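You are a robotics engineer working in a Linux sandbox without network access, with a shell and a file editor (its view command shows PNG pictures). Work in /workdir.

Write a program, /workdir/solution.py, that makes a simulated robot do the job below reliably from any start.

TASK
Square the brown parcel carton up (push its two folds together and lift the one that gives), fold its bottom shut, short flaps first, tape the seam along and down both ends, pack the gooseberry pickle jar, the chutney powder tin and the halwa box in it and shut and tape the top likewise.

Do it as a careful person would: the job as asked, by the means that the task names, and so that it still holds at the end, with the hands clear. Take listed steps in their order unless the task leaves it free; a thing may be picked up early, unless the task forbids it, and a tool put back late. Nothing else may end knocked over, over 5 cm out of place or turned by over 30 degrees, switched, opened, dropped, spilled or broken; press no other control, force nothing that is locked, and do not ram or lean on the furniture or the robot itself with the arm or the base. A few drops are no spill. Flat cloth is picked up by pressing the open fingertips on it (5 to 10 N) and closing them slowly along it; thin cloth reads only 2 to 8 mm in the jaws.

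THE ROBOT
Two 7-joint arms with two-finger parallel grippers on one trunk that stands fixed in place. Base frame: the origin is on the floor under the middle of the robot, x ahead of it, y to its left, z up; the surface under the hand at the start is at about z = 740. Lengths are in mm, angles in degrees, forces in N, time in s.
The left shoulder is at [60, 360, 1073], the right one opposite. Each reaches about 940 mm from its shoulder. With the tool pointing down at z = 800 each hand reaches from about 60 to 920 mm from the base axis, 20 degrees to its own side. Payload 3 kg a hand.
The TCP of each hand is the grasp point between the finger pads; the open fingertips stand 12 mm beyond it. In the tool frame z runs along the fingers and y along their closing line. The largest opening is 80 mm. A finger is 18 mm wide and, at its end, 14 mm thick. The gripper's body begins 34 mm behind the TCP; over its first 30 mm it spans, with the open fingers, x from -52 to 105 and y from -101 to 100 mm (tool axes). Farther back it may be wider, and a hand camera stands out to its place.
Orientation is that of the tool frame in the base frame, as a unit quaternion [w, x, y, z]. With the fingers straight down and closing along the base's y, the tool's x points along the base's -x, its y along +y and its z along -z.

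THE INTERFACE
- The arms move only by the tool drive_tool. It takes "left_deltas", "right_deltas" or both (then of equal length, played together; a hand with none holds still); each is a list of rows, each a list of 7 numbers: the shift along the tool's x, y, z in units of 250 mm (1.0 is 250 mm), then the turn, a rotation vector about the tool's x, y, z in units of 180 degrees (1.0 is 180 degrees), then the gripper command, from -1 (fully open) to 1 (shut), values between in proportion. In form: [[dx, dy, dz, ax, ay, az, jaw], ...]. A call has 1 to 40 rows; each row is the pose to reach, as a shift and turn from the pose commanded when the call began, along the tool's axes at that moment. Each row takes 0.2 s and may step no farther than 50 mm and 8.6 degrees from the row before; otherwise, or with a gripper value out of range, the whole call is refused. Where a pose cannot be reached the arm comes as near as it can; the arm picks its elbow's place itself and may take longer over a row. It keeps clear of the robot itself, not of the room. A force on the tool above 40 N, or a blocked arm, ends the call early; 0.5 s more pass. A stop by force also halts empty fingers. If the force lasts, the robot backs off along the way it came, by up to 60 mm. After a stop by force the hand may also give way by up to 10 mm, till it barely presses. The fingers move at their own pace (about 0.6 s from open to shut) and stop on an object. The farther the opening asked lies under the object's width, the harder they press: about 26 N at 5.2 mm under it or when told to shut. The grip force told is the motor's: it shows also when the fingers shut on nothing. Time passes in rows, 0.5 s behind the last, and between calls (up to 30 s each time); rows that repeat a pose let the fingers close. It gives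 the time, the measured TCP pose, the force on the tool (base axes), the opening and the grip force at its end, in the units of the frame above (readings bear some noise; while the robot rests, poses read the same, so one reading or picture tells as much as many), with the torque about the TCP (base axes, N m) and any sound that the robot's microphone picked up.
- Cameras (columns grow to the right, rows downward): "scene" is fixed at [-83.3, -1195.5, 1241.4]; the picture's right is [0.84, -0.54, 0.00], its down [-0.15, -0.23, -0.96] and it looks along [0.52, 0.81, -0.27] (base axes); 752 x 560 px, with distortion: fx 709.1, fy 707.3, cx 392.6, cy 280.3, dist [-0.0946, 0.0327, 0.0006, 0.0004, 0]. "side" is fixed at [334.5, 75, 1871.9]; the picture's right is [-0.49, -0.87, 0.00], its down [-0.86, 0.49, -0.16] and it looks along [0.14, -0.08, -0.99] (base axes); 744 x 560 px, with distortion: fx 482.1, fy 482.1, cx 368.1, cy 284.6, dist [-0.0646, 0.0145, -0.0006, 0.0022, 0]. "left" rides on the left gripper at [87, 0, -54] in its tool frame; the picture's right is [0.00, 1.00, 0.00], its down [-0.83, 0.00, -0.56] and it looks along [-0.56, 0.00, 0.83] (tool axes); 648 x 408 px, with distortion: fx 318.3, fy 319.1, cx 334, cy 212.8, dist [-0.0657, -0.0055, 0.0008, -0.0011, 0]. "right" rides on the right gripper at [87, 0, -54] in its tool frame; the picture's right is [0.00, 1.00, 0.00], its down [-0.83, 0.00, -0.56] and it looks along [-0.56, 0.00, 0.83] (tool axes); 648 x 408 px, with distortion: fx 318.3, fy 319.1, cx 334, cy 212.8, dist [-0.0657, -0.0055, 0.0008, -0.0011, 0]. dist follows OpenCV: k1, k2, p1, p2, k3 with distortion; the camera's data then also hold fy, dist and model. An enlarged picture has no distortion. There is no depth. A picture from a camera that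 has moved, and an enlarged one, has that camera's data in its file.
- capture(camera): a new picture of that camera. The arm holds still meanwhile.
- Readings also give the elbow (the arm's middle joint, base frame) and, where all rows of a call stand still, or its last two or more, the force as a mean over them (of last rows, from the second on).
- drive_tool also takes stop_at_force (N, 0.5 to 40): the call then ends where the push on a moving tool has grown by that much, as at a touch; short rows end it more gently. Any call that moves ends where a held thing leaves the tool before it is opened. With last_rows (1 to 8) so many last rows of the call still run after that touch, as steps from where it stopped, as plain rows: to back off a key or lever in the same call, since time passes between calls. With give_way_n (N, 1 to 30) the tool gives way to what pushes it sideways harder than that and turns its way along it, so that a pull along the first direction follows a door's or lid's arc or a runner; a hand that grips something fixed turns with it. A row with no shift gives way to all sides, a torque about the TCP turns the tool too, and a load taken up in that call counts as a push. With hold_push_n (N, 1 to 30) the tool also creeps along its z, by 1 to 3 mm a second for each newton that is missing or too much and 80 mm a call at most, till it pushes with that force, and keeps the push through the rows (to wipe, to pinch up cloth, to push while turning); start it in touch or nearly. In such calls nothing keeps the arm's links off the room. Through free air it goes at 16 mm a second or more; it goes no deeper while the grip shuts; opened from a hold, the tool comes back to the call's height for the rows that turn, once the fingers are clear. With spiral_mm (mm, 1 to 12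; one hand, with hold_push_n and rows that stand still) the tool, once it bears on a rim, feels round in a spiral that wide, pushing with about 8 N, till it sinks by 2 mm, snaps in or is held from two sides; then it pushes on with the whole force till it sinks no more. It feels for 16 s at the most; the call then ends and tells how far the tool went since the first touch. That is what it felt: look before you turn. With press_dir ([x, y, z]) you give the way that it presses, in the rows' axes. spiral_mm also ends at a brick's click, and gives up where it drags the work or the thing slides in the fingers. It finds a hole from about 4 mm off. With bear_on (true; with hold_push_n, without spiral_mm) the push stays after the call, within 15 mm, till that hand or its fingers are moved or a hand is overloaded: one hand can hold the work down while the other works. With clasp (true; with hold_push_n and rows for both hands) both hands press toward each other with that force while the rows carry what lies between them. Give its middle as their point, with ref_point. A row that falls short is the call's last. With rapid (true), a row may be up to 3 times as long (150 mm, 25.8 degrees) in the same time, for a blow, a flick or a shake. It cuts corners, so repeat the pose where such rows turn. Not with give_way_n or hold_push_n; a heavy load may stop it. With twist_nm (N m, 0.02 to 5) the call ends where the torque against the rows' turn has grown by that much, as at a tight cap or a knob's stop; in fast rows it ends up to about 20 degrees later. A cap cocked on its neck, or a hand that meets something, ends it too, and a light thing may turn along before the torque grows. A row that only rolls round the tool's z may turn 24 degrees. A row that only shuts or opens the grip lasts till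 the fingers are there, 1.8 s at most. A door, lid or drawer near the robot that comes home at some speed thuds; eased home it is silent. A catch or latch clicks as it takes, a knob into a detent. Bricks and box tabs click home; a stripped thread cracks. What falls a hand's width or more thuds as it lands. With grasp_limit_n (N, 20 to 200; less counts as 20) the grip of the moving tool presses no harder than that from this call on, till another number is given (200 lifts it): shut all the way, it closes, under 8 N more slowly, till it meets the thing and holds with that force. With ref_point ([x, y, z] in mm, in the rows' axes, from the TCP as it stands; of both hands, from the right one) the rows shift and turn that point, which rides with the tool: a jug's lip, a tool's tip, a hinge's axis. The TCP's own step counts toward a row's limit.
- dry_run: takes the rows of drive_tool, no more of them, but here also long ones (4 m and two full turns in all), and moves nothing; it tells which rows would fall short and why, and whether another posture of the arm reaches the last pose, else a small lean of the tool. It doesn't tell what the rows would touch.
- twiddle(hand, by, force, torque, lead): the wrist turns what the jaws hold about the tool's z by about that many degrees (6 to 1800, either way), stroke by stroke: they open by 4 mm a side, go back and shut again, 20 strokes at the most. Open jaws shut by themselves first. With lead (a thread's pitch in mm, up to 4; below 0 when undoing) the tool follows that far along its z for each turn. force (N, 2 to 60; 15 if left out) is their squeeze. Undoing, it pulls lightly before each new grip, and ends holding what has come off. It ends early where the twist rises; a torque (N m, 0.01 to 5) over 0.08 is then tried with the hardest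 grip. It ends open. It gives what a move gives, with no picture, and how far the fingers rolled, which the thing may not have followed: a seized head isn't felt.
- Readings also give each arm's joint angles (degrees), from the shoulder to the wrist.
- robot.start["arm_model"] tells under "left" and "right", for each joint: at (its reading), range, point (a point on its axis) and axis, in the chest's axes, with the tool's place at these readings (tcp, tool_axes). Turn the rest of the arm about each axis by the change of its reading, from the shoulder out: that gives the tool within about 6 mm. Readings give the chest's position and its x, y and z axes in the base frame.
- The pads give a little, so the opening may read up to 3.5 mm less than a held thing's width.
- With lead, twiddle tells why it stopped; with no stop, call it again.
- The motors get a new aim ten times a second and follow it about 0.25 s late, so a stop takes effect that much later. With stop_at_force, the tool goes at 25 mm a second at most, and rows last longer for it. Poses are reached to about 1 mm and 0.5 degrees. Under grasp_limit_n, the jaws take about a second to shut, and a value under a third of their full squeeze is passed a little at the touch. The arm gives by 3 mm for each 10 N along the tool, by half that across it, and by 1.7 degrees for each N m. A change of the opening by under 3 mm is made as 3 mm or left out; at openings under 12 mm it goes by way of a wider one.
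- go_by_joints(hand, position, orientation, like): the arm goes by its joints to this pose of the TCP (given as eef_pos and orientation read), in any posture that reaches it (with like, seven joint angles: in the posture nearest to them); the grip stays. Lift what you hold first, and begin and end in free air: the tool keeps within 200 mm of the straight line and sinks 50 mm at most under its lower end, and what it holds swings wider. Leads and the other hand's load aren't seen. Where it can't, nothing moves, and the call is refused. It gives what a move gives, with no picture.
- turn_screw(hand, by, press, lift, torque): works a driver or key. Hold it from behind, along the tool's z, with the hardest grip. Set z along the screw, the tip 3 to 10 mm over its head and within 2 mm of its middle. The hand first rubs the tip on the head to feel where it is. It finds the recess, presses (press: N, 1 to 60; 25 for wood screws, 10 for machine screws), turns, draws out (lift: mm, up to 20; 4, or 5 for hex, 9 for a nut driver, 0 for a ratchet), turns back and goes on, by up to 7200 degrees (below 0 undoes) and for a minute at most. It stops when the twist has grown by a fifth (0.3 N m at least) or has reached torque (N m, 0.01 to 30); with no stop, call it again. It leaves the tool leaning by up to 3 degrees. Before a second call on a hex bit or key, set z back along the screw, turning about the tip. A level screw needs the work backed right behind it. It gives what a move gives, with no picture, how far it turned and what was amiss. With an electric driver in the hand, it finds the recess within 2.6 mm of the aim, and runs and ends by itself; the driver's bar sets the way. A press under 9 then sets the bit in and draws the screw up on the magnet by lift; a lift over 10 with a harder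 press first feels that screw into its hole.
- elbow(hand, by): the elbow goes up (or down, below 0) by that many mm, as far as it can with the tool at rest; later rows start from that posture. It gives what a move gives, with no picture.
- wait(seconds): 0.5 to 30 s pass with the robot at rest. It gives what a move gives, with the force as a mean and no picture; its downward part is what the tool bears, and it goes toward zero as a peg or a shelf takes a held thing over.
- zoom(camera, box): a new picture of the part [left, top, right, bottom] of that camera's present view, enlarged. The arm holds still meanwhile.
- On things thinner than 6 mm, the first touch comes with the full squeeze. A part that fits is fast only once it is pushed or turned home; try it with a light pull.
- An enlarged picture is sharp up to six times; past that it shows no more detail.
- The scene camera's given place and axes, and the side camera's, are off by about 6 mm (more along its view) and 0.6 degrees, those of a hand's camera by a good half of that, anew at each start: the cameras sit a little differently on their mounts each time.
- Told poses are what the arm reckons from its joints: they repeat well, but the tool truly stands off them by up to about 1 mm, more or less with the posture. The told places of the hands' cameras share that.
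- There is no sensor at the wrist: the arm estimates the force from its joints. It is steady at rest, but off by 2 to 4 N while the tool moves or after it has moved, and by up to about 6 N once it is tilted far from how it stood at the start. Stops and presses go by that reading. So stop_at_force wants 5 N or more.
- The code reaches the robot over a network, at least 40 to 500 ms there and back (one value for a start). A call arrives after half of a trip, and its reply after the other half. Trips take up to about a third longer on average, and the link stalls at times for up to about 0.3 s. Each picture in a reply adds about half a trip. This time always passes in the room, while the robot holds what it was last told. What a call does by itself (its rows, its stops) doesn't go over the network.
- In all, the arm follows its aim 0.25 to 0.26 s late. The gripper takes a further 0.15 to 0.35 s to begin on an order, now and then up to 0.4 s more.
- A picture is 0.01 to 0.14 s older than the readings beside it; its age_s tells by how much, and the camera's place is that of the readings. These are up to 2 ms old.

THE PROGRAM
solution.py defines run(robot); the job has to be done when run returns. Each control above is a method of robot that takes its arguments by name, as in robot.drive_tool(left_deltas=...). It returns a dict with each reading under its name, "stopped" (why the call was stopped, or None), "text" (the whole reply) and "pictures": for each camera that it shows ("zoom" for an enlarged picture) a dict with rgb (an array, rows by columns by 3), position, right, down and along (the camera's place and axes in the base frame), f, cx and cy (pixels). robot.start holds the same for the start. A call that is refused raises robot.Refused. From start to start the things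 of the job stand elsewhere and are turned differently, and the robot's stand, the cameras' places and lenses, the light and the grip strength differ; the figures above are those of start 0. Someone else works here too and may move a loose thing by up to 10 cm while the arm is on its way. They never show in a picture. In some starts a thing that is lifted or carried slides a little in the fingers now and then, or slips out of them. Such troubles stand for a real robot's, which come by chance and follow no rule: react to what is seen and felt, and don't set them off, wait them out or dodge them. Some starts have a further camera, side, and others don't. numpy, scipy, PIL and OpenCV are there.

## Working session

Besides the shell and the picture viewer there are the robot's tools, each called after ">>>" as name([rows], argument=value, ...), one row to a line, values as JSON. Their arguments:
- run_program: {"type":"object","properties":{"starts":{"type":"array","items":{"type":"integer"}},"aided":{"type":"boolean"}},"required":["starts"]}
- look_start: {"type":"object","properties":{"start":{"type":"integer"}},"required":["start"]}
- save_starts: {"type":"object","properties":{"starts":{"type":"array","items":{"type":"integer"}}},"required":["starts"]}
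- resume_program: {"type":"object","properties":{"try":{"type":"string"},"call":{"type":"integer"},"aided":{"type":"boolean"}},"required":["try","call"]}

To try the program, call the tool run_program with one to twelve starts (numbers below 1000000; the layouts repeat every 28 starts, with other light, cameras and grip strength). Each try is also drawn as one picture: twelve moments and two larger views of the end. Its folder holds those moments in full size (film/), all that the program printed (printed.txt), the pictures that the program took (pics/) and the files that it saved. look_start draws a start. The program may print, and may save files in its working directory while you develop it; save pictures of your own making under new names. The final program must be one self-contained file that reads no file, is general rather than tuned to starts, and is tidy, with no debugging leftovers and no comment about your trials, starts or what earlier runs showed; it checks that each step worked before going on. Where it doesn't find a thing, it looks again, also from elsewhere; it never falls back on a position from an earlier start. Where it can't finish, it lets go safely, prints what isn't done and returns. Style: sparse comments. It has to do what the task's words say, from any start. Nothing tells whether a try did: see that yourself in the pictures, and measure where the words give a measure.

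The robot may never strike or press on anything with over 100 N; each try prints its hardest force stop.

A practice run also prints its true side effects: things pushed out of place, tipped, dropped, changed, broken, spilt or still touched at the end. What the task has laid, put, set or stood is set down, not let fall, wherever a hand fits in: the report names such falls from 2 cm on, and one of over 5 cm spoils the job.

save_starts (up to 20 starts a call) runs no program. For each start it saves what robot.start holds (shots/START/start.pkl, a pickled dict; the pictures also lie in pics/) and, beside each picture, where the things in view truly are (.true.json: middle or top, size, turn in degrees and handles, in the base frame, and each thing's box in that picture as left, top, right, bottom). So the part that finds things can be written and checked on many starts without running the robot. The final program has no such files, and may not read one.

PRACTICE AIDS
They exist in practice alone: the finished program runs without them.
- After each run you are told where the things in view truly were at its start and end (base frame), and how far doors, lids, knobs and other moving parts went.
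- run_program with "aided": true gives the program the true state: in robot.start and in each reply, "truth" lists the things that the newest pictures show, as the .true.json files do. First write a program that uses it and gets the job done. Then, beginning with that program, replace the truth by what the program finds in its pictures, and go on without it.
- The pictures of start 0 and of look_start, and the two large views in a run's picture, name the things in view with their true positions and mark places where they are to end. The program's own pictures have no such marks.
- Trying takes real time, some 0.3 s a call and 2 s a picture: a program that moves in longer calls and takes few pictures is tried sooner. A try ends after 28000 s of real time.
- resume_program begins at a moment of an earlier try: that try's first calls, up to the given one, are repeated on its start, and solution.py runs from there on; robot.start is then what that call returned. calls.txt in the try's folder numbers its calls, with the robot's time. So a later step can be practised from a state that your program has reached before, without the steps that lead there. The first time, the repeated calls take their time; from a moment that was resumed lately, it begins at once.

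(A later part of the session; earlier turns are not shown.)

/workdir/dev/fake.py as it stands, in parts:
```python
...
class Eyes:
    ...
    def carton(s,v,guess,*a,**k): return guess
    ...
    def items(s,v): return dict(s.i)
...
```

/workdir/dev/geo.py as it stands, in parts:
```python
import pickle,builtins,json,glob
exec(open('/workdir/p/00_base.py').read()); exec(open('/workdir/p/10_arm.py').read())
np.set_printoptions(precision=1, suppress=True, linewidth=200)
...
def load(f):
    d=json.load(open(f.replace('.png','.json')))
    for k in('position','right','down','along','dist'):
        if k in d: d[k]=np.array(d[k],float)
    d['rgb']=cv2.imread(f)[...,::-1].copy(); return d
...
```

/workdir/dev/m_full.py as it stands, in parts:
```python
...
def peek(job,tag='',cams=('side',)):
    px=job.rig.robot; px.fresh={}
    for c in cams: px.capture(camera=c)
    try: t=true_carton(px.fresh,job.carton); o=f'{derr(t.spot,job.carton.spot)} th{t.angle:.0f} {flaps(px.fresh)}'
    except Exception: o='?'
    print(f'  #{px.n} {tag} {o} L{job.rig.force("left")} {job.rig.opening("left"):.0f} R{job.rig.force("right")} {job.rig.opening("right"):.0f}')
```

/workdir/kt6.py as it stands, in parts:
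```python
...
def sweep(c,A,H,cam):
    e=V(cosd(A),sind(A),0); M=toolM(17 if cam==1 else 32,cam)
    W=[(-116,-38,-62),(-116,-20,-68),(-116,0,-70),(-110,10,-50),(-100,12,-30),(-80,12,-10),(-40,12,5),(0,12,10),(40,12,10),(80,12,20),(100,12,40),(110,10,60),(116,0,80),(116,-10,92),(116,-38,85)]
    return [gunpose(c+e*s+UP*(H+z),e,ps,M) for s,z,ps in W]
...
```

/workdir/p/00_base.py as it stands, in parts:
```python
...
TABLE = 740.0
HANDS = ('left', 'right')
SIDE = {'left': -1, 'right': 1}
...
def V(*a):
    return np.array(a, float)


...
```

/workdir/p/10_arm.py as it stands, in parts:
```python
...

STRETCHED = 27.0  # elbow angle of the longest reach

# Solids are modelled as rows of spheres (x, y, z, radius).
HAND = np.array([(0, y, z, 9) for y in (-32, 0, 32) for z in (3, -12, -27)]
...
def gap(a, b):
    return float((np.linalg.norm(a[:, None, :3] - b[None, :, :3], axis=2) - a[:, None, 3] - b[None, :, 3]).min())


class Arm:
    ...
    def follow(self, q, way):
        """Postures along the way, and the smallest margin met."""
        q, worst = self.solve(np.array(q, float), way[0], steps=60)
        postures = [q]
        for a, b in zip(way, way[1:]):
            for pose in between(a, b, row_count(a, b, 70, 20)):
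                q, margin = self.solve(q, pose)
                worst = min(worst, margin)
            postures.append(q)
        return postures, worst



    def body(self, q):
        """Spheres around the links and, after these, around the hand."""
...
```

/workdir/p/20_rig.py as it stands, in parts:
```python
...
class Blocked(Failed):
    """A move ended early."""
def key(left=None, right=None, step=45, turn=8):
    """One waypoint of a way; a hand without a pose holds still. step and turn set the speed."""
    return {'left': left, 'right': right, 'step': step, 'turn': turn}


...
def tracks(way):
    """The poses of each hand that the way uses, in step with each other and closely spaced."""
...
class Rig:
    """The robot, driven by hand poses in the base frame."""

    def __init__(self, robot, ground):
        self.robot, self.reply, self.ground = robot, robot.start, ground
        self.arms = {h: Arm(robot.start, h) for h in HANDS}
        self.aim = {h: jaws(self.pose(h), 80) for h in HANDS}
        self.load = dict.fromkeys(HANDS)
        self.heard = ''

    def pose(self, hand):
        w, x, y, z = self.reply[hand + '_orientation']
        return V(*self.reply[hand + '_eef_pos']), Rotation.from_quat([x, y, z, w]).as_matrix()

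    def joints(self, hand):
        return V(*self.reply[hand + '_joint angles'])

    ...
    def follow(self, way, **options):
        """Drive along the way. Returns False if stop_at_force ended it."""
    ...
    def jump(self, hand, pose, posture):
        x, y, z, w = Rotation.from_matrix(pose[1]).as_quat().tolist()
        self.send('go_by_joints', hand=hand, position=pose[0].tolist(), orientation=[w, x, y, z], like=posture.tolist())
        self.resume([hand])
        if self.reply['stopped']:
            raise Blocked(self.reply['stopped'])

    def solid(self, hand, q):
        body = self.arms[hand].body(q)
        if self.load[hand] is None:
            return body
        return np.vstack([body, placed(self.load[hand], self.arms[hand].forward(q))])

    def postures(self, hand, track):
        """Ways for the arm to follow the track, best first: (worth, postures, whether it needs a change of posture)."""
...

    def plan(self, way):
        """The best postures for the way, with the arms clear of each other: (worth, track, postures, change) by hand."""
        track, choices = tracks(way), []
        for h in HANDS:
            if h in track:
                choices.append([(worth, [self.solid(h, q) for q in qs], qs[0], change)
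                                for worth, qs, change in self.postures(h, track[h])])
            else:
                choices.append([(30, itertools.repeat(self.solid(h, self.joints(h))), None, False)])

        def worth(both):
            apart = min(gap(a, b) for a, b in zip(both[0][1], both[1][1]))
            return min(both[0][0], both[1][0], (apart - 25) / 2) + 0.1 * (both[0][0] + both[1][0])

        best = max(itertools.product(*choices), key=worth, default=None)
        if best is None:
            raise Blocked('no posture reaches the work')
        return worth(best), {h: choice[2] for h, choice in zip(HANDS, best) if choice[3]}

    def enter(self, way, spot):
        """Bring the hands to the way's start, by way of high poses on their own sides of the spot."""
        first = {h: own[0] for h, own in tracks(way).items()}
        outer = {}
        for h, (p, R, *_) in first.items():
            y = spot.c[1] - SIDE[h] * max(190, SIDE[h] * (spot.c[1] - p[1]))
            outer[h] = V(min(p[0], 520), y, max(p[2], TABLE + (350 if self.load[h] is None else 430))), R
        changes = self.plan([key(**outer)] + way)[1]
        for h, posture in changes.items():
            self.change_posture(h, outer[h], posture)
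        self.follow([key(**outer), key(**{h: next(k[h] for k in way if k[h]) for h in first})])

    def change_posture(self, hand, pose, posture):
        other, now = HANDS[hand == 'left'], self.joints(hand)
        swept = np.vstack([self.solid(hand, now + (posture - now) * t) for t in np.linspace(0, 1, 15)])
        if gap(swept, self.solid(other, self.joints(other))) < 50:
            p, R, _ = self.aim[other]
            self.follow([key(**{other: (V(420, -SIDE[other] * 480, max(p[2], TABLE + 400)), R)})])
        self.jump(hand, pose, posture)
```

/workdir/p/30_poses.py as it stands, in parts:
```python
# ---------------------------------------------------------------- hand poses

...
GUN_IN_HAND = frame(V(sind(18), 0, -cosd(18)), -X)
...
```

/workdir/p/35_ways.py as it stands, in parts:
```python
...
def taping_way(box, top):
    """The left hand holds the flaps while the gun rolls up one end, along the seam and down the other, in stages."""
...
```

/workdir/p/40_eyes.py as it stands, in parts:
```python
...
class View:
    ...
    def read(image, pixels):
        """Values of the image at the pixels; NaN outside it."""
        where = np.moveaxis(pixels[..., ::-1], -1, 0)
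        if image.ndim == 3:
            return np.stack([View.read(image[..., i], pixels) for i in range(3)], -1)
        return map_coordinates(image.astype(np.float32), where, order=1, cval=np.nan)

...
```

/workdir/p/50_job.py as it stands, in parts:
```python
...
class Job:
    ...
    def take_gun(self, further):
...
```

```bash
cd /workdir; cat dev/m_full.py dev/truth.py dev/fake.py dev/mk.sh dev/build.py last.sh dev/s5.py dev/s7.py
```

```text
def freeze(o):
    if isinstance(o,dict): return {k:freeze(v) for k,v in o.items() if k!='pictures'}
    if isinstance(o,(list,tuple)): return type(o)(freeze(v) for v in o)
    if type(o).__name__ in ('Spot','Carton','Item','Arm','Ground'): return {'__c':type(o).__name__,'d':freeze(o.__dict__)}
    return o
def thaw(o):
    if isinstance(o,dict) and '__c' in o: x=object.__new__(globals()[o['__c']]); x.__dict__.update(thaw(o['d'])); return x
    if isinstance(o,dict): return {k:thaw(v) for k,v in o.items()}
    if isinstance(o,(list,tuple)): return type(o)(thaw(v) for v in o)
    return o
class Proxy:
    def __init__(s,robot,n): s.r,s.n,s.start,s.Refused,s.T,s.t,s.shots=robot,n,robot.start,robot.Refused,{},0,[]; s.fresh={}
    def __getattr__(s,name):
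        def f(**k):
            s.n+=1
            try: r=getattr(s.r,name)(**k)
            except s.Refused as e: print(f'   #{s.n} REFUSED {name}: {e}'); raise
            s.t=r.get('t',s.t)
            if name=='capture':
                t=tdict(r.get('truth') or []); s.T.update(t); s.fresh.update(t)
                s.shots.append(dict(n=s.n,hand=k['camera'],pic=r['pictures'][k['camera']],truth=t))
            elif name!='wait':
                s.fresh={}
                heard=' '.join(l for l in r['text'].split('\n') if l.startswith('heard'))
                if r['stopped'] or heard or VERBOSE or name=='go_by_joints':
                    rows=len(k.get('left_deltas') or k.get('right_deltas') or [])
                    print(f"   #{s.n} t{s.t:.0f} {name[:5]} {k.get('hand','')} {rows} L{V(*r['left_ft_force'])} {r['left_grip_width']:.0f} R{V(*r['right_ft_force'])} {r['right_grip_width']:.0f} {heard} {r['stopped'] or ''}")
            return r
        return f
def derr(a,b): d=a.c-b.c; return f'({d@b.e:.1f},{d@b.n:.1f},{wrap(a.yaw-b.yaw):.1f})'
def spy(job,px):
    eyes=job.eyes; fit,gun,item=eyes.fit_carton,eyes.gun,eyes.item
    def fit2(views,guess,*a,**k):
        c,q=fit(views,guess,*a,**k); o=f'  #{px.n} fit {cs(c)} q{q:.2f} from{derr(guess.spot,c.spot)}'
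        try: t=true_carton(px.fresh,guess); o+=f' err{derr(c.spot,t.spot)} true th{t.angle:.0f} {"up" if t.standing else "ly"} {flaps(px.fresh)}'
        except Exception as e: pass
        px.shots[-1].setdefault('fits',[]).append(freeze((guess,c,q,len(views),dict(eyes.mounts)))); print(o); return c,q
    def gun2(*a,**k):
        g=gun(*a,**k); x=px.fresh.get('blue tape gun')
        print(f'  #{px.n} gun',g and sp(g),x and g and derr(g,Spot(*x['centre'][:2],x['yaw']))); return g
    def item2(views,name,*a,**k):
        i=item(views,name,*a,**k); x=px.fresh.get(name)
        print(f'  #{px.n} {name[:5]}',i and (sp(i.spot),i.top),x and i and (derr(i.spot,Spot(*x['centre'][:2],x['yaw'])),x['foot_top_z'][1]-740)); return i
    eyes.fit_carton,eyes.gun,eyes.item=fit2,gun2,item2
def run(robot):
    first=0; px=Proxy(robot,0); t0=time.time()
    if RESUME:
        st=pickle.load(open(RESUME,'rb')); first=st['step']; px.n=st['n']; px.start=dict(st['start'],**{k:v for k,v in robot.start.items() if k not in('arm_model',)})
    job=Job(px)
    if RESUME:
        d=thaw(st['job']); job.ground.__dict__.update(d.pop('ground').__dict__); job.__dict__.update(d); job.rig.__dict__.update(thaw(st['rig'])); job.eyes.mounts=st['mounts']
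    spy(job,px)
    try:
        for i,(name,step) in enumerate(job.steps()):
            if i<first: continue
            pickle.dump(dict(step=i,n=px.n,start=freeze(px.start),mounts=job.eyes.mounts,job=freeze({k:v for k,v in job.__dict__.items() if k not in('rig','eyes')}),
                             rig=freeze({k:getattr(job.rig,k) for k in('aim','load')})),open(f'state{i}.pkl','wb'))
            if i>LAST: break
            print(f'== {i} {name} #{px.n} t{px.t:.0f} real{time.time()-t0:.0f}'); step()
            if i==0: print('  work',sp(job.work))
    except Exception as e: print(traceback.format_exc()[-700:])
    print(f'== end #{px.n} t{px.t:.0f} real{time.time()-t0:.0f}')
    pickle.dump(px.shots,open('shots2.pkl','wb'))
def peek(job,tag='',cams=('side',)):
    px=job.rig.robot; px.fresh={}
    for c in cams: px.capture(camera=c)
    try: t=true_carton(px.fresh,job.carton); o=f'{derr(t.spot,job.carton.spot)} th{t.angle:.0f} {flaps(px.fresh)}'
    except Exception: o='?'
    print(f'  #{px.n} {tag} {o} L{job.rig.force("left")} {job.rig.opening("left"):.0f} R{job.rig.force("right")} {job.rig.opening("right"):.0f}')


# ---- dev: truth-backed eyes
import pickle, builtins, os, sys, time, traceback
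np.set_printoptions(precision=1, suppress=True, linewidth=200)
_log = open('log.txt', 'w')
def print(*a): builtins.print(*a, file=_log, flush=True)
def tdict(t): return {x['name'].replace('brown parcel ', ''): x for x in t}
def cfit(T, th=None):
    w=[x['now'] if 'back' not in n else 180-x['now'] for n,x in T.items() if 'wall' in n]
    th=w[0] if w else (th or 90); d=140*V(cosd(th),0,sind(th)); n=V(-sind(th),0,cosd(th)); A,B=V(-100,0,0),V(100,0,0)
    M={'left wall':A+d,'right wall':B,'back wall':B+d}; P,Q=[],[]
    for e,g in(('bottom',-1),('top',1)):
        M.update({f'front {e} flap':V(0,51*g,-1.3),f'back {e} flap':d+V(0,51*g,1.9),f'left {e} flap':A+d/2+1.7*n+V(0,47*g,0),f'right {e} flap':B+d/2-1.7*n+V(0,47*g,0)})
    for k,v in M.items():
        if 'carton '+k in T:
            x=T['carton '+k]; P.append(v); Q.append(x['pivot'])
            if 'wall' in k: P.append(v+V(0,-100,0)); Q.append(V(*x['pivot'])+100*V(*x['axis']))
    if 'carton' in T: P.append(V(0,0,-1.3)); Q.append(T['carton']['centre'])
    P,Q=np.array(P,float),np.array(Q,float)
    R=Rotation.align_vectors(Q-Q.mean(0),P-P.mean(0))[0].as_matrix()
    return Q.mean(0)-R@P.mean(0),R,th
def flaps(T): return ' '.join(f"{''.join(w[0] for w in n.split()[1:3])}={x['now']:.0f}" for n,x in sorted(T.items()) if 'now' in x and 'wall' not in n)
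def true_carton(T, guess):
    o,R,th=cfit(T,guess.angle); yaw=azimuth(R[:,0])%360; standing=abs(R[2,1])>.7
    mid=o+R@V(70*cosd(th),0,70*sind(th))
    c=mid if standing or R[2,2]<0 else o
    end='top' if guess.shut else 'bottom'
    f=lambda names,d:float(np.mean([T[f'carton {n} {end} flap']['now'] for n in names if f'carton {n} {end} flap' in T] or [d]))
    return dataclasses.replace(guess,spot=Spot(c[0],c[1],yaw),angle=th,standing=standing,short=f(('left','right'),guess.short),long=f(('front','back'),guess.long))
def sp(s): return f'({s.c[0]:.1f},{s.c[1]:.1f},{s.yaw:.1f})'
def cs(c): return f'{sp(c.spot)} th{c.angle:.0f} {"up" if c.standing else "ly"} s{c.short:.0f} l{c.long:.0f}'
def true_ground(ground,T,edge):
    P=ground.points(); ground.table=ground.distance((P[...,0]>edge)&(P[...,1]>-770)&(P[...,1]<520))
    g=T['blue tape gun']; gun=Spot(*g['centre'][:2],g['yaw']); ground.mark('gun',58,gun_outlines(gun))
    b=T['food board']; ground.mark('board',8,[rectangle(Spot(*b['centre'][:2],b['yaw']),(-55,55),(-135,135))])
    far=P[...,0]>edge+np.where(P[...,1]<-200,385,420)
    ground.things['far']=130,ground.distance(far); ground.things['high']=270,ground.distance(far&(P[...,1]<-200))+80
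    items={}
    for n in ITEMS:
        x=T[n]; s=Spot(*x['centre'][:2],x['yaw']); items[n]=Item(s,x['foot_top_z'][1]-740,x['size'][1])
        ground.mark(n,items[n].top,[rectangle(s,(-40,40),(-20,20)) if 'box' in n else circle(s.c,27.5)])
    return gun,items
import glob,pickle,json,sys
src=''.join(open(f).read() for f in sorted(glob.glob('/workdir/p/*.py')) if '40_' not in f)
exec(src); exec(open('/workdir/dev/truth.py').read().replace("_log = open('log.txt', 'w')","_log=sys.stdout"))
from multiprocessing import Pool
EDGE=json.load(open('/workdir/dev/edges.json')); G21=pickle.load(open('/workdir/runs/060_start21/state1.pkl','rb'))['job']['ground']['d']
def alltruth(s):
    T={}
    for f in glob.glob(f'/workdir/shots/{s}/pics/*.true.json'): T.update(tdict(json.load(open(f))['things']))
    return T
class Fake:
    class Refused(Exception): pass
    def __init__(s,n):
        s.start=pickle.load(open(f'/workdir/shots/{n}/start.pkl','rb')); s.arms={h:Arm(s.start,h) for h in HANDS}
        s.q={h:V(*s.start[h+'_joint angles']) for h in HANDS}; s.cmd={h:s.arms[h].forward(s.q[h])[:2] for h in HANDS}; s.t=0; s.reset()
    def reset(s): s.m={h:99 for h in HANDS}; s.g=999; s.c=999; s.j=''; s.jg=999; s.tab=999; s.t0=s.t
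    def reply(s):
        r={'stopped':None,'text':'','t':s.t}
        for h in HANDS:
            p,R=s.cmd[h]; x,y,z,w=Rotation.from_matrix(R).as_quat()
            r.update({h+'_eef_pos':p,h+'_orientation':[w,x,y,z],h+'_joint angles':s.q[h],h+'_grip_width':20,h+'_ft_force':[0,0,0]})
        return r
    def check(s,jump=False):
        B={h:s.job.rig.solid(h,s.q[h]) for h in HANDS}; g=gap(B['left'],B['right'])
        if jump: s.jg=min(s.jg,g)
        elif g<s.g: s.g=g; s.at=f'{s.cmd["left"][0].round()}{s.cmd["right"][0].round()}'
        for h in HANDS: s.c=min(s.c,s.job.ground.clearance(B[h][6:],s.ignore))
    def drive_tool(s,**k):
        base=dict(s.cmd); rows={h:k[h+'_deltas'] for h in HANDS if h+'_deltas' in k}
        for i in range(len(next(iter(rows.values())))):
            for h in rows:
                r=np.array(rows[h][i]); p,R=base[h]; s.cmd[h]=(p+R@r[:3]*250,R@cv2.Rodrigues(r[3:6]*math.pi)[0])
                s.q[h],m=s.arms[h].solve(s.q[h],s.cmd[h],relax=1); s.m[h]=min(s.m[h],m)
            s.t+=.2
            if i%2==0: s.check()
        s.t+=.7; return s.reply()
    def wait(s,seconds): s.t+=seconds; return s.reply()
    def go_by_joints(s,hand,position,orientation,like):
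        q0=s.q[hand]; w,x,y,z=orientation; s.j+=hand[0]
        for t in np.linspace(0,1,12): s.q[hand]=q0+(V(*like)-q0)*t; s.check(True)
        s.cmd[hand]=(V(*position),Rotation.from_quat([x,y,z,w]).as_matrix()); s.t+=4; return s.reply()
class Eyes:
    def __init__(s,rig,ground): s.rig,s.ground=rig,ground
    def setup(s,n):
        T=alltruth(n); c=T['carton inside']; o=V(*c['top'])+rot(UP,c['yaw'])@V(0,45,0); e=EDGE[str(n)]
        s.c=Carton(Spot(o[0],o[1],c['yaw']%360)); s.g=Spot(*e['gun']); s.i={k:Item(Spot(*T[k]['centre'][:2],T[k]['yaw']),T[k]['foot_top_z'][1]-740) for k in ITEMS}
        s.sh=(round((e['edge']-EDGE['21']['edge'])/4),round((e['right']-EDGE['21']['right'])/4)); b=T[TIN]
        m=(V(*T[JAR]['centre'])+V(*T[HALWA]['centre'])+V(*T[TIN]['centre']))/3; s.board=Spot(m[0],m[1],b['yaw'])
    def take(s,hands=HANDS): return []
    def seek_carton(s,*a): return s.c
    def fit_carton(s,v,guess,*a,**k): return guess,1
    def carton(s,v,guess,*a,**k): return guess
    def gun(s,v,about,reach,*a,**k): return s.g if reach>200 else about
    def items(s,v): return dict(s.i)
    def item(s,v,name,*a,**k): return s.i[name]
    def map_table(s,v,carton,gun,items):
        from scipy.ndimage import shift
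        g=s.ground; mv=lambda f:shift(f,s.sh,order=0,mode='nearest'); g.table=mv(G21['table'])
        for k in('tall','high'): g.things[k]=G21['things'][k][0],mv(G21['things'][k][1])
        g.mark('gun',58,gun_outlines(gun)); g.mark('low',8,[rectangle(s.board,(-55,55),(-135,135))])
        for name,item in items.items(): g.mark(name,item.top,[KINDS[name].outline(item.spot)])
def one(n):
    out=[]; r=Fake(n); job=Job(r); r.job=job; job.eyes.setup(n); r.ignore=[]
    global print
    print=lambda *a:None
    for i,(name,step) in enumerate(job.steps()):
        if i>LAST: break
        r.reset(); r.ignore=['gun'] if 'tape' in name else [name[9:]]; t=time.time(); c0=job.carton
        try: step()
        except Failed as e: out.append(f'  {name} FAILED {e}'); break
        if i==1: out.append(f'{n}: flat{sp(c0.spot)} -> {sp(job.carton.spot)} work{sp(job.work)} edge {EDGE[str(n)]["edge"]:.0f}')
        bad=min(r.m.values())<4 or r.g<(5 if 'long' in name else 18 if 'tape' in name else 30) or r.c<10 or r.jg<30
        if bad or VERB: out.append(f'  {i:2d} {name[:18]:18s} L{r.m["left"]:4.0f} R{r.m["right"]:4.0f} gap{r.g:4.0f} room{r.c:4.0f} jumps {r.j:5s} {r.jg:4.0f}  {r.at if r.g<35 else ""}')
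    return '\n'.join(out)
if __name__=='__main__':
    VERB='-v' in sys.argv; LAST=([int(a[2:]) for a in sys.argv if a.startswith('-l')] or [99])[0]
    N=[int(a) for a in sys.argv[1:] if a.isdigit()] or range(28)
    with Pool(2) as p:
        for o in p.imap(one,N): builtins.print(o,flush=True)
#!/bin/bash
# mk.sh last [verbose] [run-folder step] [experiment]
cd /workdir; python3 dev/build.py dev/m_full.py
R=None; [ -n "$3" ] && R="'/workdir/runs/$3/state$4.pkl'" && python3 -c "import pickle;print('call',pickle.load(open($R,'rb'))['n'])"
echo "LAST,VERBOSE,RESUME=$1,${2:-0},$R" >> solution.py
[ -n "$5" ] && cat $5 >> solution.py; python3 -c "compile(open('solution.py').read(),'s','exec')"
import sys,glob,re
# build.py final | build.py main.py [skip-prefixes...]
files=sorted(glob.glob('/workdir/p/*.py'))
if sys.argv[1]=='final':
    src=''.join(open(f).read() for f in files); src=''.join(l for l in src.splitlines(True) if '#dev' not in l)
else:
    src=''.join(open(f).read() for f in files if not any('/'+k in f for k in sys.argv[2:]))+open('/workdir/dev/truth.py').read()+open(sys.argv[1]).read()
compile(src,'solution.py','exec'); open('/workdir/solution.py','w').write(src); print(len(src.splitlines()),'lines')
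#!/bin/bash
d=$(ls -d /workdir/runs/* | sort | tail -1); echo $d
cat $d/log.txt 2>/dev/null | cut -c1-${1:-230}
exec(open('/workdir/dev/fake.py').read().split("if __name__")[0])
def rate(a):
    x,y,yaw=a; r=Fake(21); g=Ground(); rig=Rig(r,g); b=Spot(x,y,yaw); o=[]
    lying=Spot(min(max(x+10,480),620),-140,268)
    W={'stand':sum(standing_way(lying,62,b,121,'left'),[]),'standR':sum(standing_way(lying,62,b,121,'right'),[]),'cre':sum(creasing_way(b,168,-7),[]),'cre2':sum(creasing_way(b,99,-7),[]),'fold':folding_way(b,168,False),'fold2':folding_way(b,99,True),
       'spread':spreading_way(b),'tape':sum(taping_way(b,174).values(),[]),'tape2':sum(taping_way(b,106).values(),[])}
    for k,w in W.items():
        if ONLY and k not in ONLY: continue
        rig.load['right']=GUN if 'tape' in k else None
        tr=tracks(w); ch={}
        for h in tr: ch[h]=[(rig.arms[h].follow(qs[0],tr[h])[1],[rig.solid(h,q) for q in qs]) for _,qs,_ in rig.postures(h,tr[h])] or [(-99,[])]
        if len(tr)==2:
            best=max(((l[0],rr[0],min([gap(p,q) for p,q in zip(l[1],rr[1])]or[0])) for l in ch['left'] for rr in ch['right']),key=lambda t:min(t[0],t[1],(t[2]-(0 if 'fold' in k else 25))/2)+.01*(t[0]+t[1]))
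            o.append(f'{k} {best[0]:3.0f},{best[1]:3.0f},g{best[2]:3.0f}')
        else: o.append(f'{k} {max(c[0] for c in list(ch.values())[0]):3.0f}')
    return f'{a} '+' '.join(o)
ONLY=sys.argv[2:]
with Pool(2) as p:
    for o in p.imap(rate,eval(sys.argv[1])): print(o)
exec(open('/workdir/dev/fake.py').read().split("if __name__")[0])
NAMES=['sh']*5+['up']*3+['elb']*3+['fore']*7+['wr']*3+['fing']*9+['palm']*14+['bump','cam','cam','cam']+['neck']*4+['gun']*5
def rate(a):
    x,y,yaw,top=a; r=Fake(21); rig=Rig(r,Ground()); b=Spot(x,y,yaw); rig.load['right']=GUN
    w=sum(taping_way(b,top).values(),[]); tr=tracks(w); ch={}
    for h in tr: ch[h]=[(rig.arms[h].follow(qs[0],tr[h])[1],[rig.solid(h,q) for q in qs],qs) for _,qs,_ in rig.postures(h,tr[h])]
    l,rr=max(((l,rr) for l in ch['left'] for rr in ch['right']),key=lambda t:min(t[0][0]*2,t[1][0]*2,np.mean(np.sort([gap(p,q) for p,q in zip(t[0][1],t[1][1])])[:8])-25))
    o=[f'{a} L{l[0]:.0f} R{rr[0]:.0f}']; loc=lambda p:f'({(p-b.c)@b.e:.0f},{(p-b.c)@b.n:.0f},{p[2]-740-top:.0f})'
    for i,(p,q) in enumerate(zip(l[1],rr[1])):
        D=np.linalg.norm(p[:,None,:3]-q[None,:,:3],axis=2)-p[:,None,3]-q[None,:,3]; u,v=np.unravel_index(D.argmin(),D.shape)
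        A=rig.arms['left']; m=np.minimum(l[2][i]-A.low,A.high-l[2][i])
        if D.min()<LIM or m.min()<12: o.append(f'  {i} gap{D.min():.0f} {NAMES[u]}-{NAMES[v]} L{loc(tr["left"][i][0])} R{loc(tr["right"][i][0])} m{m.min():.0f} j{m.argmin()+1}')
    return '\n'.join(o[:1]+o[1::STEP])
LIM=int(sys.argv[2]); STEP=int(sys.argv[3])
with Pool(2) as p:
    for o in p.imap(rate,eval(sys.argv[1])): print(o)
```

```bash
cd /workdir; python3 - <<'E'
import re
s=open('p/20_rig.py').read()
a=s.index("    def plan(self, way):"); b=s.index("# ---------------------------------------------------------------- hand poses") if "hand poses" in s else len(s)
new='''    def plan(self, way):
        """The changes of posture, by hand, that suit the way best and keep the arms apart."""
        track, choices = tracks(way), []
        for h in track:
            choices.append([(worth, [self.solid(h, q) for q in qs], qs[0], change) for worth, qs, change in self.postures(h, track[h])])

        def worth(chosen):
            own = [choice[0] for choice in chosen]
            if len(chosen) == 1:
                return own[0]
            apart = min(min(gap(a[:LINKS], b), gap(a, b[:LINKS])) for a, b in zip(chosen[0][1], chosen[1][1]))
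            return min(*own, (apart - 25) / 2) + 0.1 * sum(own)

        best = max(itertools.product(*choices), key=worth, default=None)
        if best is None:
            raise Blocked('no posture reaches the work')
        if len(best) == 1:
            self.make_way(next(iter(track)), best[0][1])
        return {h: choice[2] for h, choice in zip(track, best) if choice[3]}

    def make_way(self, hand, solids):
        """Move the other hand aside if it is near the solids that this one will sweep."""
        other = HANDS[hand == 'left']
        if gap(np.vstack(solids), self.solid(other, self.joints(other))) < 50:
            p, R, _ = self.aim[other]
            self.follow([key(**{other: (V(420, -SIDE[other] * 450, max(p[2], TABLE + 400)), R)})])

    def enter(self, way, spot):
        """Bring the hands to the way's start, by way of high poses on their own sides of the spot."""
        first = {h: own[0] for h, own in tracks(way).items()}
        outer = {}
        for h, (p, R, *_) in first.items():
            y = spot.c[1] - SIDE[h] * max(190, SIDE[h] * (spot.c[1] - p[1]))
            outer[h] = V(min(p[0], 520), y, max(p[2], TABLE + (350 if self.load[h] is None else 430))), R
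        for h, posture in self.plan([key(**outer)] + way).items():
            now = self.joints(h)
            self.make_way(h, [self.solid(h, now + (posture - now) * t) for t in np.linspace(0, 1, 15)])
            self.jump(h, outer[h], posture)
        self.follow([key(**outer), key(**{h: next(k[h] for k in way if k[h]) for h in first})])


'''
open('p/20_rig.py','w').write(s[:a]+new)
s=open('p/10_arm.py').read()
s=s.replace("STRETCHED = 27.0  # elbow angle of the longest reach\n","STRETCHED = 27.0  # elbow angle of the longest reach\nLINKS = 21  # spheres around an arm's links\n").replace("        return postures, worst\n\n\n\n","        return postures, worst\n\n")
open('p/10_arm.py','w').write(s)
E
dev/mk.sh 16 0
```

```text
1441 linesTraceback (most recent call last):
  File "<stdin>", line 3, in <module>
ValueError: substring not found
```

>>> run_program(starts=[21], aided=true)

```text
start 21: the program ran to its end; ended at 320 s after 97 calls; force stops 0; side effects: none; picture: runs/066_start21/film.png
truly, at the start (base frame, mm): brown parcel carton middle [490.0, -10.0, 742.0], turned -90.0 degrees; gooseberry pickle jar middle [606.0, 249.0, 782.0], turned 59.0 degrees; brown parcel carton inside top [445.0, -10.0, 813.0], turned -90.0 degrees; chutney powder tin middle [529.0, 295.0, 783.0], turned 59.0 degrees; halwa box middle [452.0, 341.0, 778.0], turned 59.0 degrees; brown parcel carton back wall middle [490.0, -150.0, 751.0], turned to 178.0 degrees (shut 90.0, open 0.0); brown parcel carton left wall middle [490.0, 20.0, 748.0], turned to 2.0 degrees (shut 90.0, open 0.0); brown parcel carton back bottom flap middle [404.0, -150.0, 751.0], turned to 0.0 degrees (shut 90.0, open 0.0); brown parcel carton right wall middle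 [490.0, -180.0, 744.0], turned to 2.0 degrees (shut 90.0, open 0.0); brown parcel carton front bottom flap middle [404.0, -10.0, 742.0], turned to 0.0 degrees (shut 90.0, open 0.0); brown parcel carton back top flap middle [576.0, -150.0, 751.0], turned to 0.0 degrees (shut 90.0, open 0.0); brown parcel carton left bottom flap middle [408.0, 20.0, 748.0], turned to 0.0 degrees (shut 90.0, open 0.0); brown parcel carton front top flap middle [576.0, -10.0, 742.0], turned to 0.0 degrees (shut 90.0, open 0.0); brown parcel carton right bottom flap middle [408.0, -180.0, 744.0], turned to -0.0 degrees (shut 90.0, open 0.0); brown parcel carton left top flap middle [572.0, 20.0, 748.0], turned to 0.0 degrees (shut 90.0, open 0.0); food board middle [529.0, 295.0, 744.0], turned 59.0 degrees
truly, at the end (base frame, mm): brown parcel carton middle [505.0, -141.0, 781.0], turned -117.0 degrees; gooseberry pickle jar middle [606.0, 249.0, 782.0], turned 59.0 degrees; brown parcel carton inside top [431.0, -102.0, 792.0], turned -117.0 degrees; chutney powder tin middle [529.0, 295.0, 783.0], turned 59.0 degrees; halwa box middle [452.0, 341.0, 778.0], turned 59.0 degrees; brown parcel carton right top flap middle [455.0, -230.0, 890.0], turned to 0.0 degrees (shut 90.0, open 0.0); brown parcel carton back top flap middle [454.0, -116.0, 938.0], turned to 1.3 degrees (shut 90.0, open 0.0); brown parcel carton back wall middle [406.0, -90.0, 871.0], turned to 90.4 degrees (shut 90.0, open 0.0); brown parcel carton left top flap middle [548.0, -49.0, 890.0], turned to -0.3 degrees (shut 90.0, open 0.0); brown parcel carton right wall middle [408.0, -206.0, 826.0], turned to 89.6 degrees (shut 90.0, open 0.0); brown parcel carton left wall middle [502.0, -25.0, 826.0], turned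 to 89.6 degrees (shut 90.0, open 0.0); brown parcel carton front top flap middle [553.0, -166.0, 849.0], turned to 1.1 degrees (shut 90.0, open 0.0); brown parcel carton back bottom flap middle [383.0, -79.0, 797.0], turned to 49.4 degrees (shut 90.0, open 0.0)
truly, parts that move: brown parcel carton back wall turns from 90 (shut) to 0 (open) degrees: 178 at the start, 85.7 to 178 on the way, 90.4 at the end; brown parcel carton left wall turns from 90 (shut) to 0 (open) degrees: 2 at the start, 2 to 94.3 on the way, 89.6 at the end; brown parcel carton back bottom flap turns from 90 (shut) to 0 (open) degrees: 0 at the start, -3 to 88.7 on the way, 49.4 at the end; brown parcel carton right wall turns from 90 (shut) to 0 (open) degrees: 2 at the start, 2 to 94.3 on the way, 89.6 at the end; brown parcel carton front bottom flap turns from 90 (shut) to 0 (open) degrees: 0 at the start, -2.8 to 88.5 on the way, 51.1 at the end; brown parcel carton back top flap turns from 90 (shut) to 0 (open) degrees: 0 at the start, 0 to 4.6 on the way, 1.3 at the end; brown parcel carton left bottom flap turns from 90 (shut) to 0 (open) degrees: 0 at the start, 0 to 109.5 on the way, 87.1 at the end; brown parcel carton front top flap turns from 90 (shut) to 0 (open) degrees: 0 at the start, -0.4 to 1.5 on the way, 1.1 at the end
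```

```bash
cd /workdir; ./last.sh 200; grep -c LINKS p/20_rig.py p/10_arm.py
```

```text
/workdir/runs/066_start21
== 0 find the things #0 t0 real0
  #12 fit (490.7,-9.7,269.8) th2 ly s0 l0 q0.97 from(4.3,-0.7,2.2)
gun 0.6374929882586002 0.8279569892473119
  #12 gun (520.2,-380.0,8.4) None
item halwa box 0.5790407061576843 0.8939393939393939
  #12 halwa ('(452.3,339.9,58.7)', np.int64(68)) ('(-0.7,-0.8,-0.3)', 68.0)
item gooseberry pickle jar 0.8624603301286697 0.7924528301886793
  #12 goose ('(604.9,246.8,0.2)', np.int64(76)) ('(-2.5,-0.2,-58.8)', 76.0)
item chutney powder tin 0.7533891052007675 0.9318181818181818
  #12 chutn ('(528.6,293.2,-0.2)', np.int64(78)) ('(-1.8,-0.6,-59.2)', 78.0)
  work (450.0,-110.0,246.0)
== 1 make room for the carton #12 t11 real16
== 2 push the carton open #12 t11 real22
   #13 t29 go_by right 0 L[ 1.2  0.6 -0.6] 80 R[-1.2  0.5 -0.8] 80  
   #17 t56 go_by left 0 L[-0.5 -0.4 -0.6] 50 R[-0.8  0.4 -3.1] 50  
   #18 t61 go_by right 0 L[-1.  -0.4 -2.2] 50 R[ 0.7  1.6 -2.3] 50  
  #22 fit (489.4,-72.2,269.7) th36 ly s1 l4 q0.98 from(-2.5,1.1,0.1) err(0.1,0.1,-0.2) true th34 ly bb=0 bt=0 lb=0 rb=-0
== 3 square the carton #22 t63 real67
  #29 fit (489.6,-149.9,269.9) th64 ly s1 l-1 q0.95 from(-2.7,-0.6,-0.3) err(0.8,0.5,-0.0) true th63 ly bb=0 bt=0 lb=0 rb=-0
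== 4 stand the carton on its top #29 t95 real97
  #36 fit (448.9,-110.3,245.7) th65 up s-0 l-1 q0.95 from(-0.7,0.9,0.3) err(-0.9,1.1,-0.4) true th66 up bb=0 fb=0 lb=0 rb=-0 rt=0
== 5 fold the short bottom flaps #36 t116 real119
   #37 t121 go_by right 0 L[0.6 0.1 0.5] 40 R[-1.5  1.   0.8] 40  
   #40 t130 drive  6 L[2.1 5.1 3.1] 0 R[-1.5 -2.5  5.2] 0  stopped in row 4 (left hand): the force on the tool changed by as much as was asked; the commanded pose now lies on the row's line, as far al
   #44 t141 go_by right 0 L[2.5 1.3 1.3] 0 R[-0.1  2.7 -0.7] 0  
  #48 fit (448.6,-110.8,245.9) th85 up s55 l-2 q0.98 from(-0.5,0.0,-0.1) err(-0.8,0.6,0.0) true th86 up bb=-1 fb=-1 lb=55 rb=59 rt=0
== 6 fold the long bottom flaps #48 t147 real145
  #55 fit (458.5,-102.9,245.8) th87 up s78 l40 q0.93 from(11.2,-5.7,0.0) err(-0.7,0.7,0.0) true th87 up bb=50 fb=39 lb=88 rb=89
== 7 tape the bottom #55 t170 real168
gun 0.9327170252799988 0.9032258064516129
  #58 gun (520.6,-381.6,9.4) (0.3,-1.7,-0.6)
gun 0.3089210874293933 0.9019607843137255
  #61 gun None None
   #63 t191 go_by left 0 L[ 1.1 -1.4  0.2] 30 R[ 1.5  2.4 -4.3] 22  
   #64 t194 go_by right 0 L[1.2 1.2 0.2] 30 R[ 0.9  0.  -5.9] 22  
ready 
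up 
over 
down 
cut 
clear 
  #80 fit (488.2,-93.3,231.3) th79 up s63 l63 q0.36 from(26.0,-17.3,14.5) err(53.0,0.0,-1.0) true th89 up bb=50 fb=47 lb=87 rb=88
  #80 fit (521.5,-51.1,232.6) th88 up s90 l51 q0.98 from(1.7,-2.6,1.2) err(-0.8,0.6,0.2) true th89 up bb=50 fb=47 lb=87 rb=88
== 8 turn the carton over #80 t255 real270
   #81 t262 go_by right 0 L[-0.7 -1.9  1.6] 48 R[0.2 1.3 2.2] 56  
   #85 t291 go_by left 0 L[ 0.8 -0.4 -0.8] 26 R[-1.5  0.6 -0.9] 26  
   #86 t296 go_by right 0 L[1.1 0.7 0.2] 26 R[-0.5  1.3 -1.8] 26  
  #90 fit (482.4,-134.8,266.5) th90 ly s1 l1 q0.96 from(-1.4,-1.4,-1.5) err(-0.0,0.2,-0.1) true th90 ly fb=47 ft=-0 lb=86 lt=-0 rb=87 rt=0
== 9 stand the carton on its bottom #90 t298 real311
  #97 fit (457.8,-121.1,242.8) th92 up s-18 l-22 q0.42 from(-6.3,-12.0,3.2) err(3.7,4.6,0.2) true th90 up bb=49 bt=1 ft=1 lt=-0 rt=0
  #97 fit (472.4,-125.4,236.1) th87 up s-18 l-6 q0.41 from(-2.7,12.1,-10.1) err(0.8,19.6,-6.5) true th90 up bb=49 bt=1 ft=1 lt=-0 rt=0
Traceback (most recent call last):
  File "solution.py", line 1431, in run
    print(f'== {i} {name} #{px.n} t{px.t:.0f} real{time.time()-t0:.0f}'); step()
                                                                          ~~~~^^
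  File "solution.py", line 1221, in stand_up
    self.look(spot=self.work, standing=True, angle=max(72, self.carton.angle))
    ~~~~~~~~~^^^^^^^^^^^^^^^^^^^^^^^^^^^^^^^^^^^^^^^^^^^^^^^^^^^^^^^^^^^^^^^^^
  File "solution.py", line 1178, in look
    raise Failed('the carton is not to be seen')
<run_path>.Failed: the carton is not to be seen

== end #97 t320 real335
p/20_rig.py:0
p/10_arm.py:0
```

View /workdir/runs/066_start21/film.png

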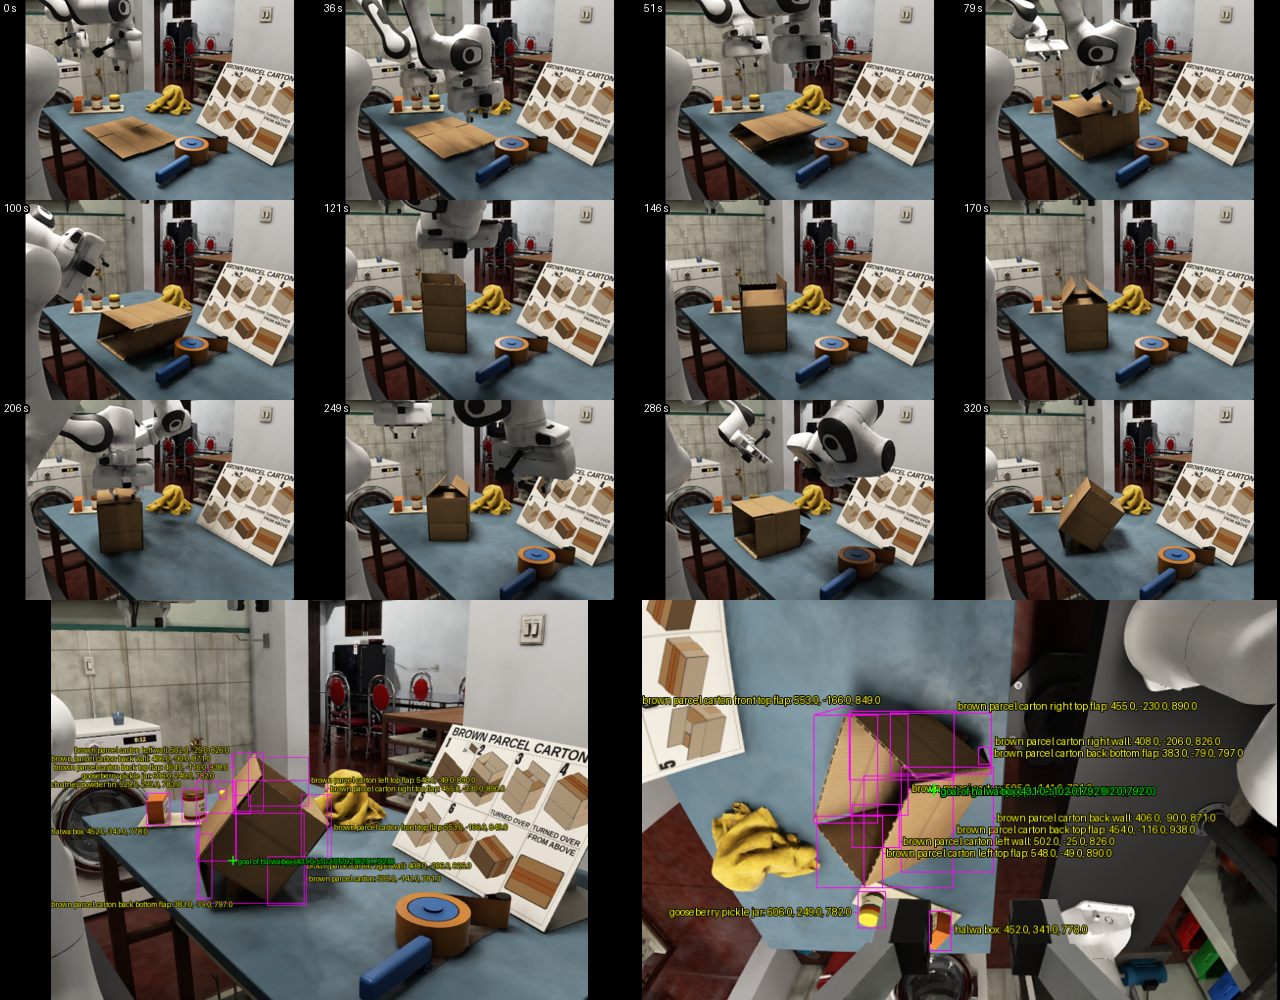

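```bash
cd /workdir; python3 - <<'E'
s=open('p/20_rig.py').read()
a=s.index("    def plan(self, way):")
new='''    def plan(self, way):
        """The changes of posture, by hand, that suit the way best and keep the arms apart."""
        track, choices = tracks(way), []
        for h in track:
            choices.append([(worth, [self.solid(h, q) for q in qs], qs[0], change) for worth, qs, change in self.postures(h, track[h])])

        def worth(chosen):
            own = [choice[0] for choice in chosen]
            if len(chosen) == 1:
                return own[0]
            apart = min(min(gap(a[:LINKS], b), gap(a, b[:LINKS])) for a, b in zip(chosen[0][1], chosen[1][1]))
            return min(*own, (apart - 25) / 2) + 0.1 * sum(own)

        best = max(itertools.product(*choices), key=worth, default=None)
        if best is None:
            raise Blocked('no posture reaches the work')
        if len(best) == 1:
            self.make_way(next(iter(track)), best[0][1])
        return {h: choice[2] for h, choice in zip(track, best) if choice[3]}

    def make_way(self, hand, solids):
        """Move the other hand aside if it is near the solids that this one will sweep."""
        other = HANDS[hand == 'left']
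        if gap(np.vstack(solids), self.solid(other, self.joints(other))) < 50:
            p, R, _ = self.aim[other]
            self.follow([key(**{other: (V(420, -SIDE[other] * 450, max(p[2], TABLE + 400)), R)})])

    def enter(self, way, spot):
        """Bring the hands to the way's start, by way of high poses on their own sides of the spot."""
        first = {h: own[0] for h, own in tracks(way).items()}
        outer = {}
        for h, (p, R, *_) in first.items():
            y = spot.c[1] - SIDE[h] * max(190, SIDE[h] * (spot.c[1] - p[1]))
            outer[h] = V(min(p[0], 520), y, max(p[2], TABLE + (350 if self.load[h] is None else 430))), R
        for h, posture in self.plan([key(**outer)] + way).items():
            now = self.joints(h)
            self.make_way(h, [self.solid(h, now + (posture - now) * t) for t in np.linspace(0, 1, 15)])
            self.jump(h, outer[h], posture)
        self.follow([key(**outer), key(**{h: next(k[h] for k in way if k[h]) for h in first})])


'''
open('p/20_rig.py','w').write(s[:a]+new)
s=open('p/10_arm.py').read()
s=s.replace("STRETCHED = 27.0  # elbow angle of the longest reach\n","STRETCHED = 27.0  # elbow angle of the longest reach\nLINKS = 21  # spheres around an arm's links\n").replace("        return postures, worst\n\n\n\n","        return postures, worst\n\n")
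open('p/10_arm.py','w').write(s)
E
grep -c LINKS p/20_rig.py p/10_arm.py; cat dev/x.py; ls runs/066_start21 runs/066_start21/film; sed -n 60,80p runs/066_start21/calls.txt | cut -c1-200
```

```text
p/20_rig.py:1
p/10_arm.py:1
def fl(self):
    rig=self.rig; px=rig.robot
    def dry(way):
        d={}
        for h in HANDS:
            own=[k[h] for k in way if k[h]]
            if own:
                o,A,_=rig.aim[h]; d[h+'_deltas']=[[*(A.T@(p[0]-o)/250).tolist(),*(rotvec(A.T@p[1])/math.pi).tolist(),-1] for p in own]
        t=time.time()
        try: r=px.r.dry_run(**d); print({k:v for k,v in r.items() if k!='pictures'},time.time()-t)
        except Exception as e: print('ERR',e)
    L,R=rig.aim['left'],rig.aim['right']
    dry([key(shifted(L,UP*30),shifted(R,UP*30)),key(shifted(L,X*100),shifted(R,X*100))])
    dry([key(shifted(L,UP*30),shifted(R,UP*30)),key(shifted(L,X*600),shifted(R,X*100)),key(L,R)])
    dry([key(shifted(L,UP*30),shifted(R,UP*30)),key(shifted(L,-Y*200),shifted(R,Y*200)),key(L,R)])
    dry([key((L[0],rot(UP,a)@L[1])) for a in (-90,-170,-250)])
Job.fold_long=fl
runs/066_start21:
calls.txt
film
film.png
log.txt
pics
printed.txt
shots2.pkl
solution.py
state0.pkl
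state1.pkl
state2.pkl
state3.pkl
state4.pkl
state5.pkl
state6.pkl
state7.pkl
state8.pkl
state9.pkl

runs/066_start21/film:
00_0s.png
01_36s.png
02_51s.png
03_79s.png
04_100s.png
05_121s.png
06_146s.png
07_170s.png
08_206s.png
09_249s.png
10_286s.png
11_320s.png
60 178.5 s wait
61 178.6 s capture
62 185.2 s drive_tool
63 190.9 s go_by_joints
64 193.6 s go_by_joints
65 195.3 s drive_tool
66 203.7 s drive_tool
67 206.2 s drive_tool
68 214.8 s drive_tool
69 222.0 s drive_tool
70 230.6 s drive_tool
71 231.4 s drive_tool
72 235.6 s drive_tool
73 237.8 s drive_tool
74 241.6 s drive_tool
75 246.5 s drive_tool
76 249.1 s drive_tool
77 254.1 s drive_tool
78 255.2 s wait
79 255.2 s capture
80 255.4 s capture
```

```bash
cd /workdir; cat > dev/x.py <<'E'
def loc(job,h):
    p,R=job.rig.pose(h); b=job.carton.spot
    if h=='right': p=p+R@GUN_IN_HAND.T@V(188.5,-33,0)
    d=p-b.c; return f'({d@b.e:.0f},{d@b.n:.0f},{d[2]:.0f})'
def tape(self):
    box=self.carton.spot
    stages=taping_way(box,self.carton.hinge+6); whole=sum(stages.values(),[])
    self.take_gun(whole); self.rig.enter(whole,box); peek(self,'entered')
    for name,way in stages.items():
        for i,k in enumerate(way):
            self.rig.heard=''; self.rig.follow([k]); peek(self,f'{name}{i} L{loc(self,"left")} R{loc(self,"right")} {self.rig.heard}',('side','scene') if name in('ready','up') and i in (1,3,8) else ('side',))
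        if name=='up': break
Job.tape=tape
E
dev/mk.sh 7 0 066_start21 7
```

```text
1443 lines
call 55
```

```bash
cd /workdir; dev/mk.sh 7 0 066_start21 7 dev/x.py
```

```text
1443 lines
call 55
```

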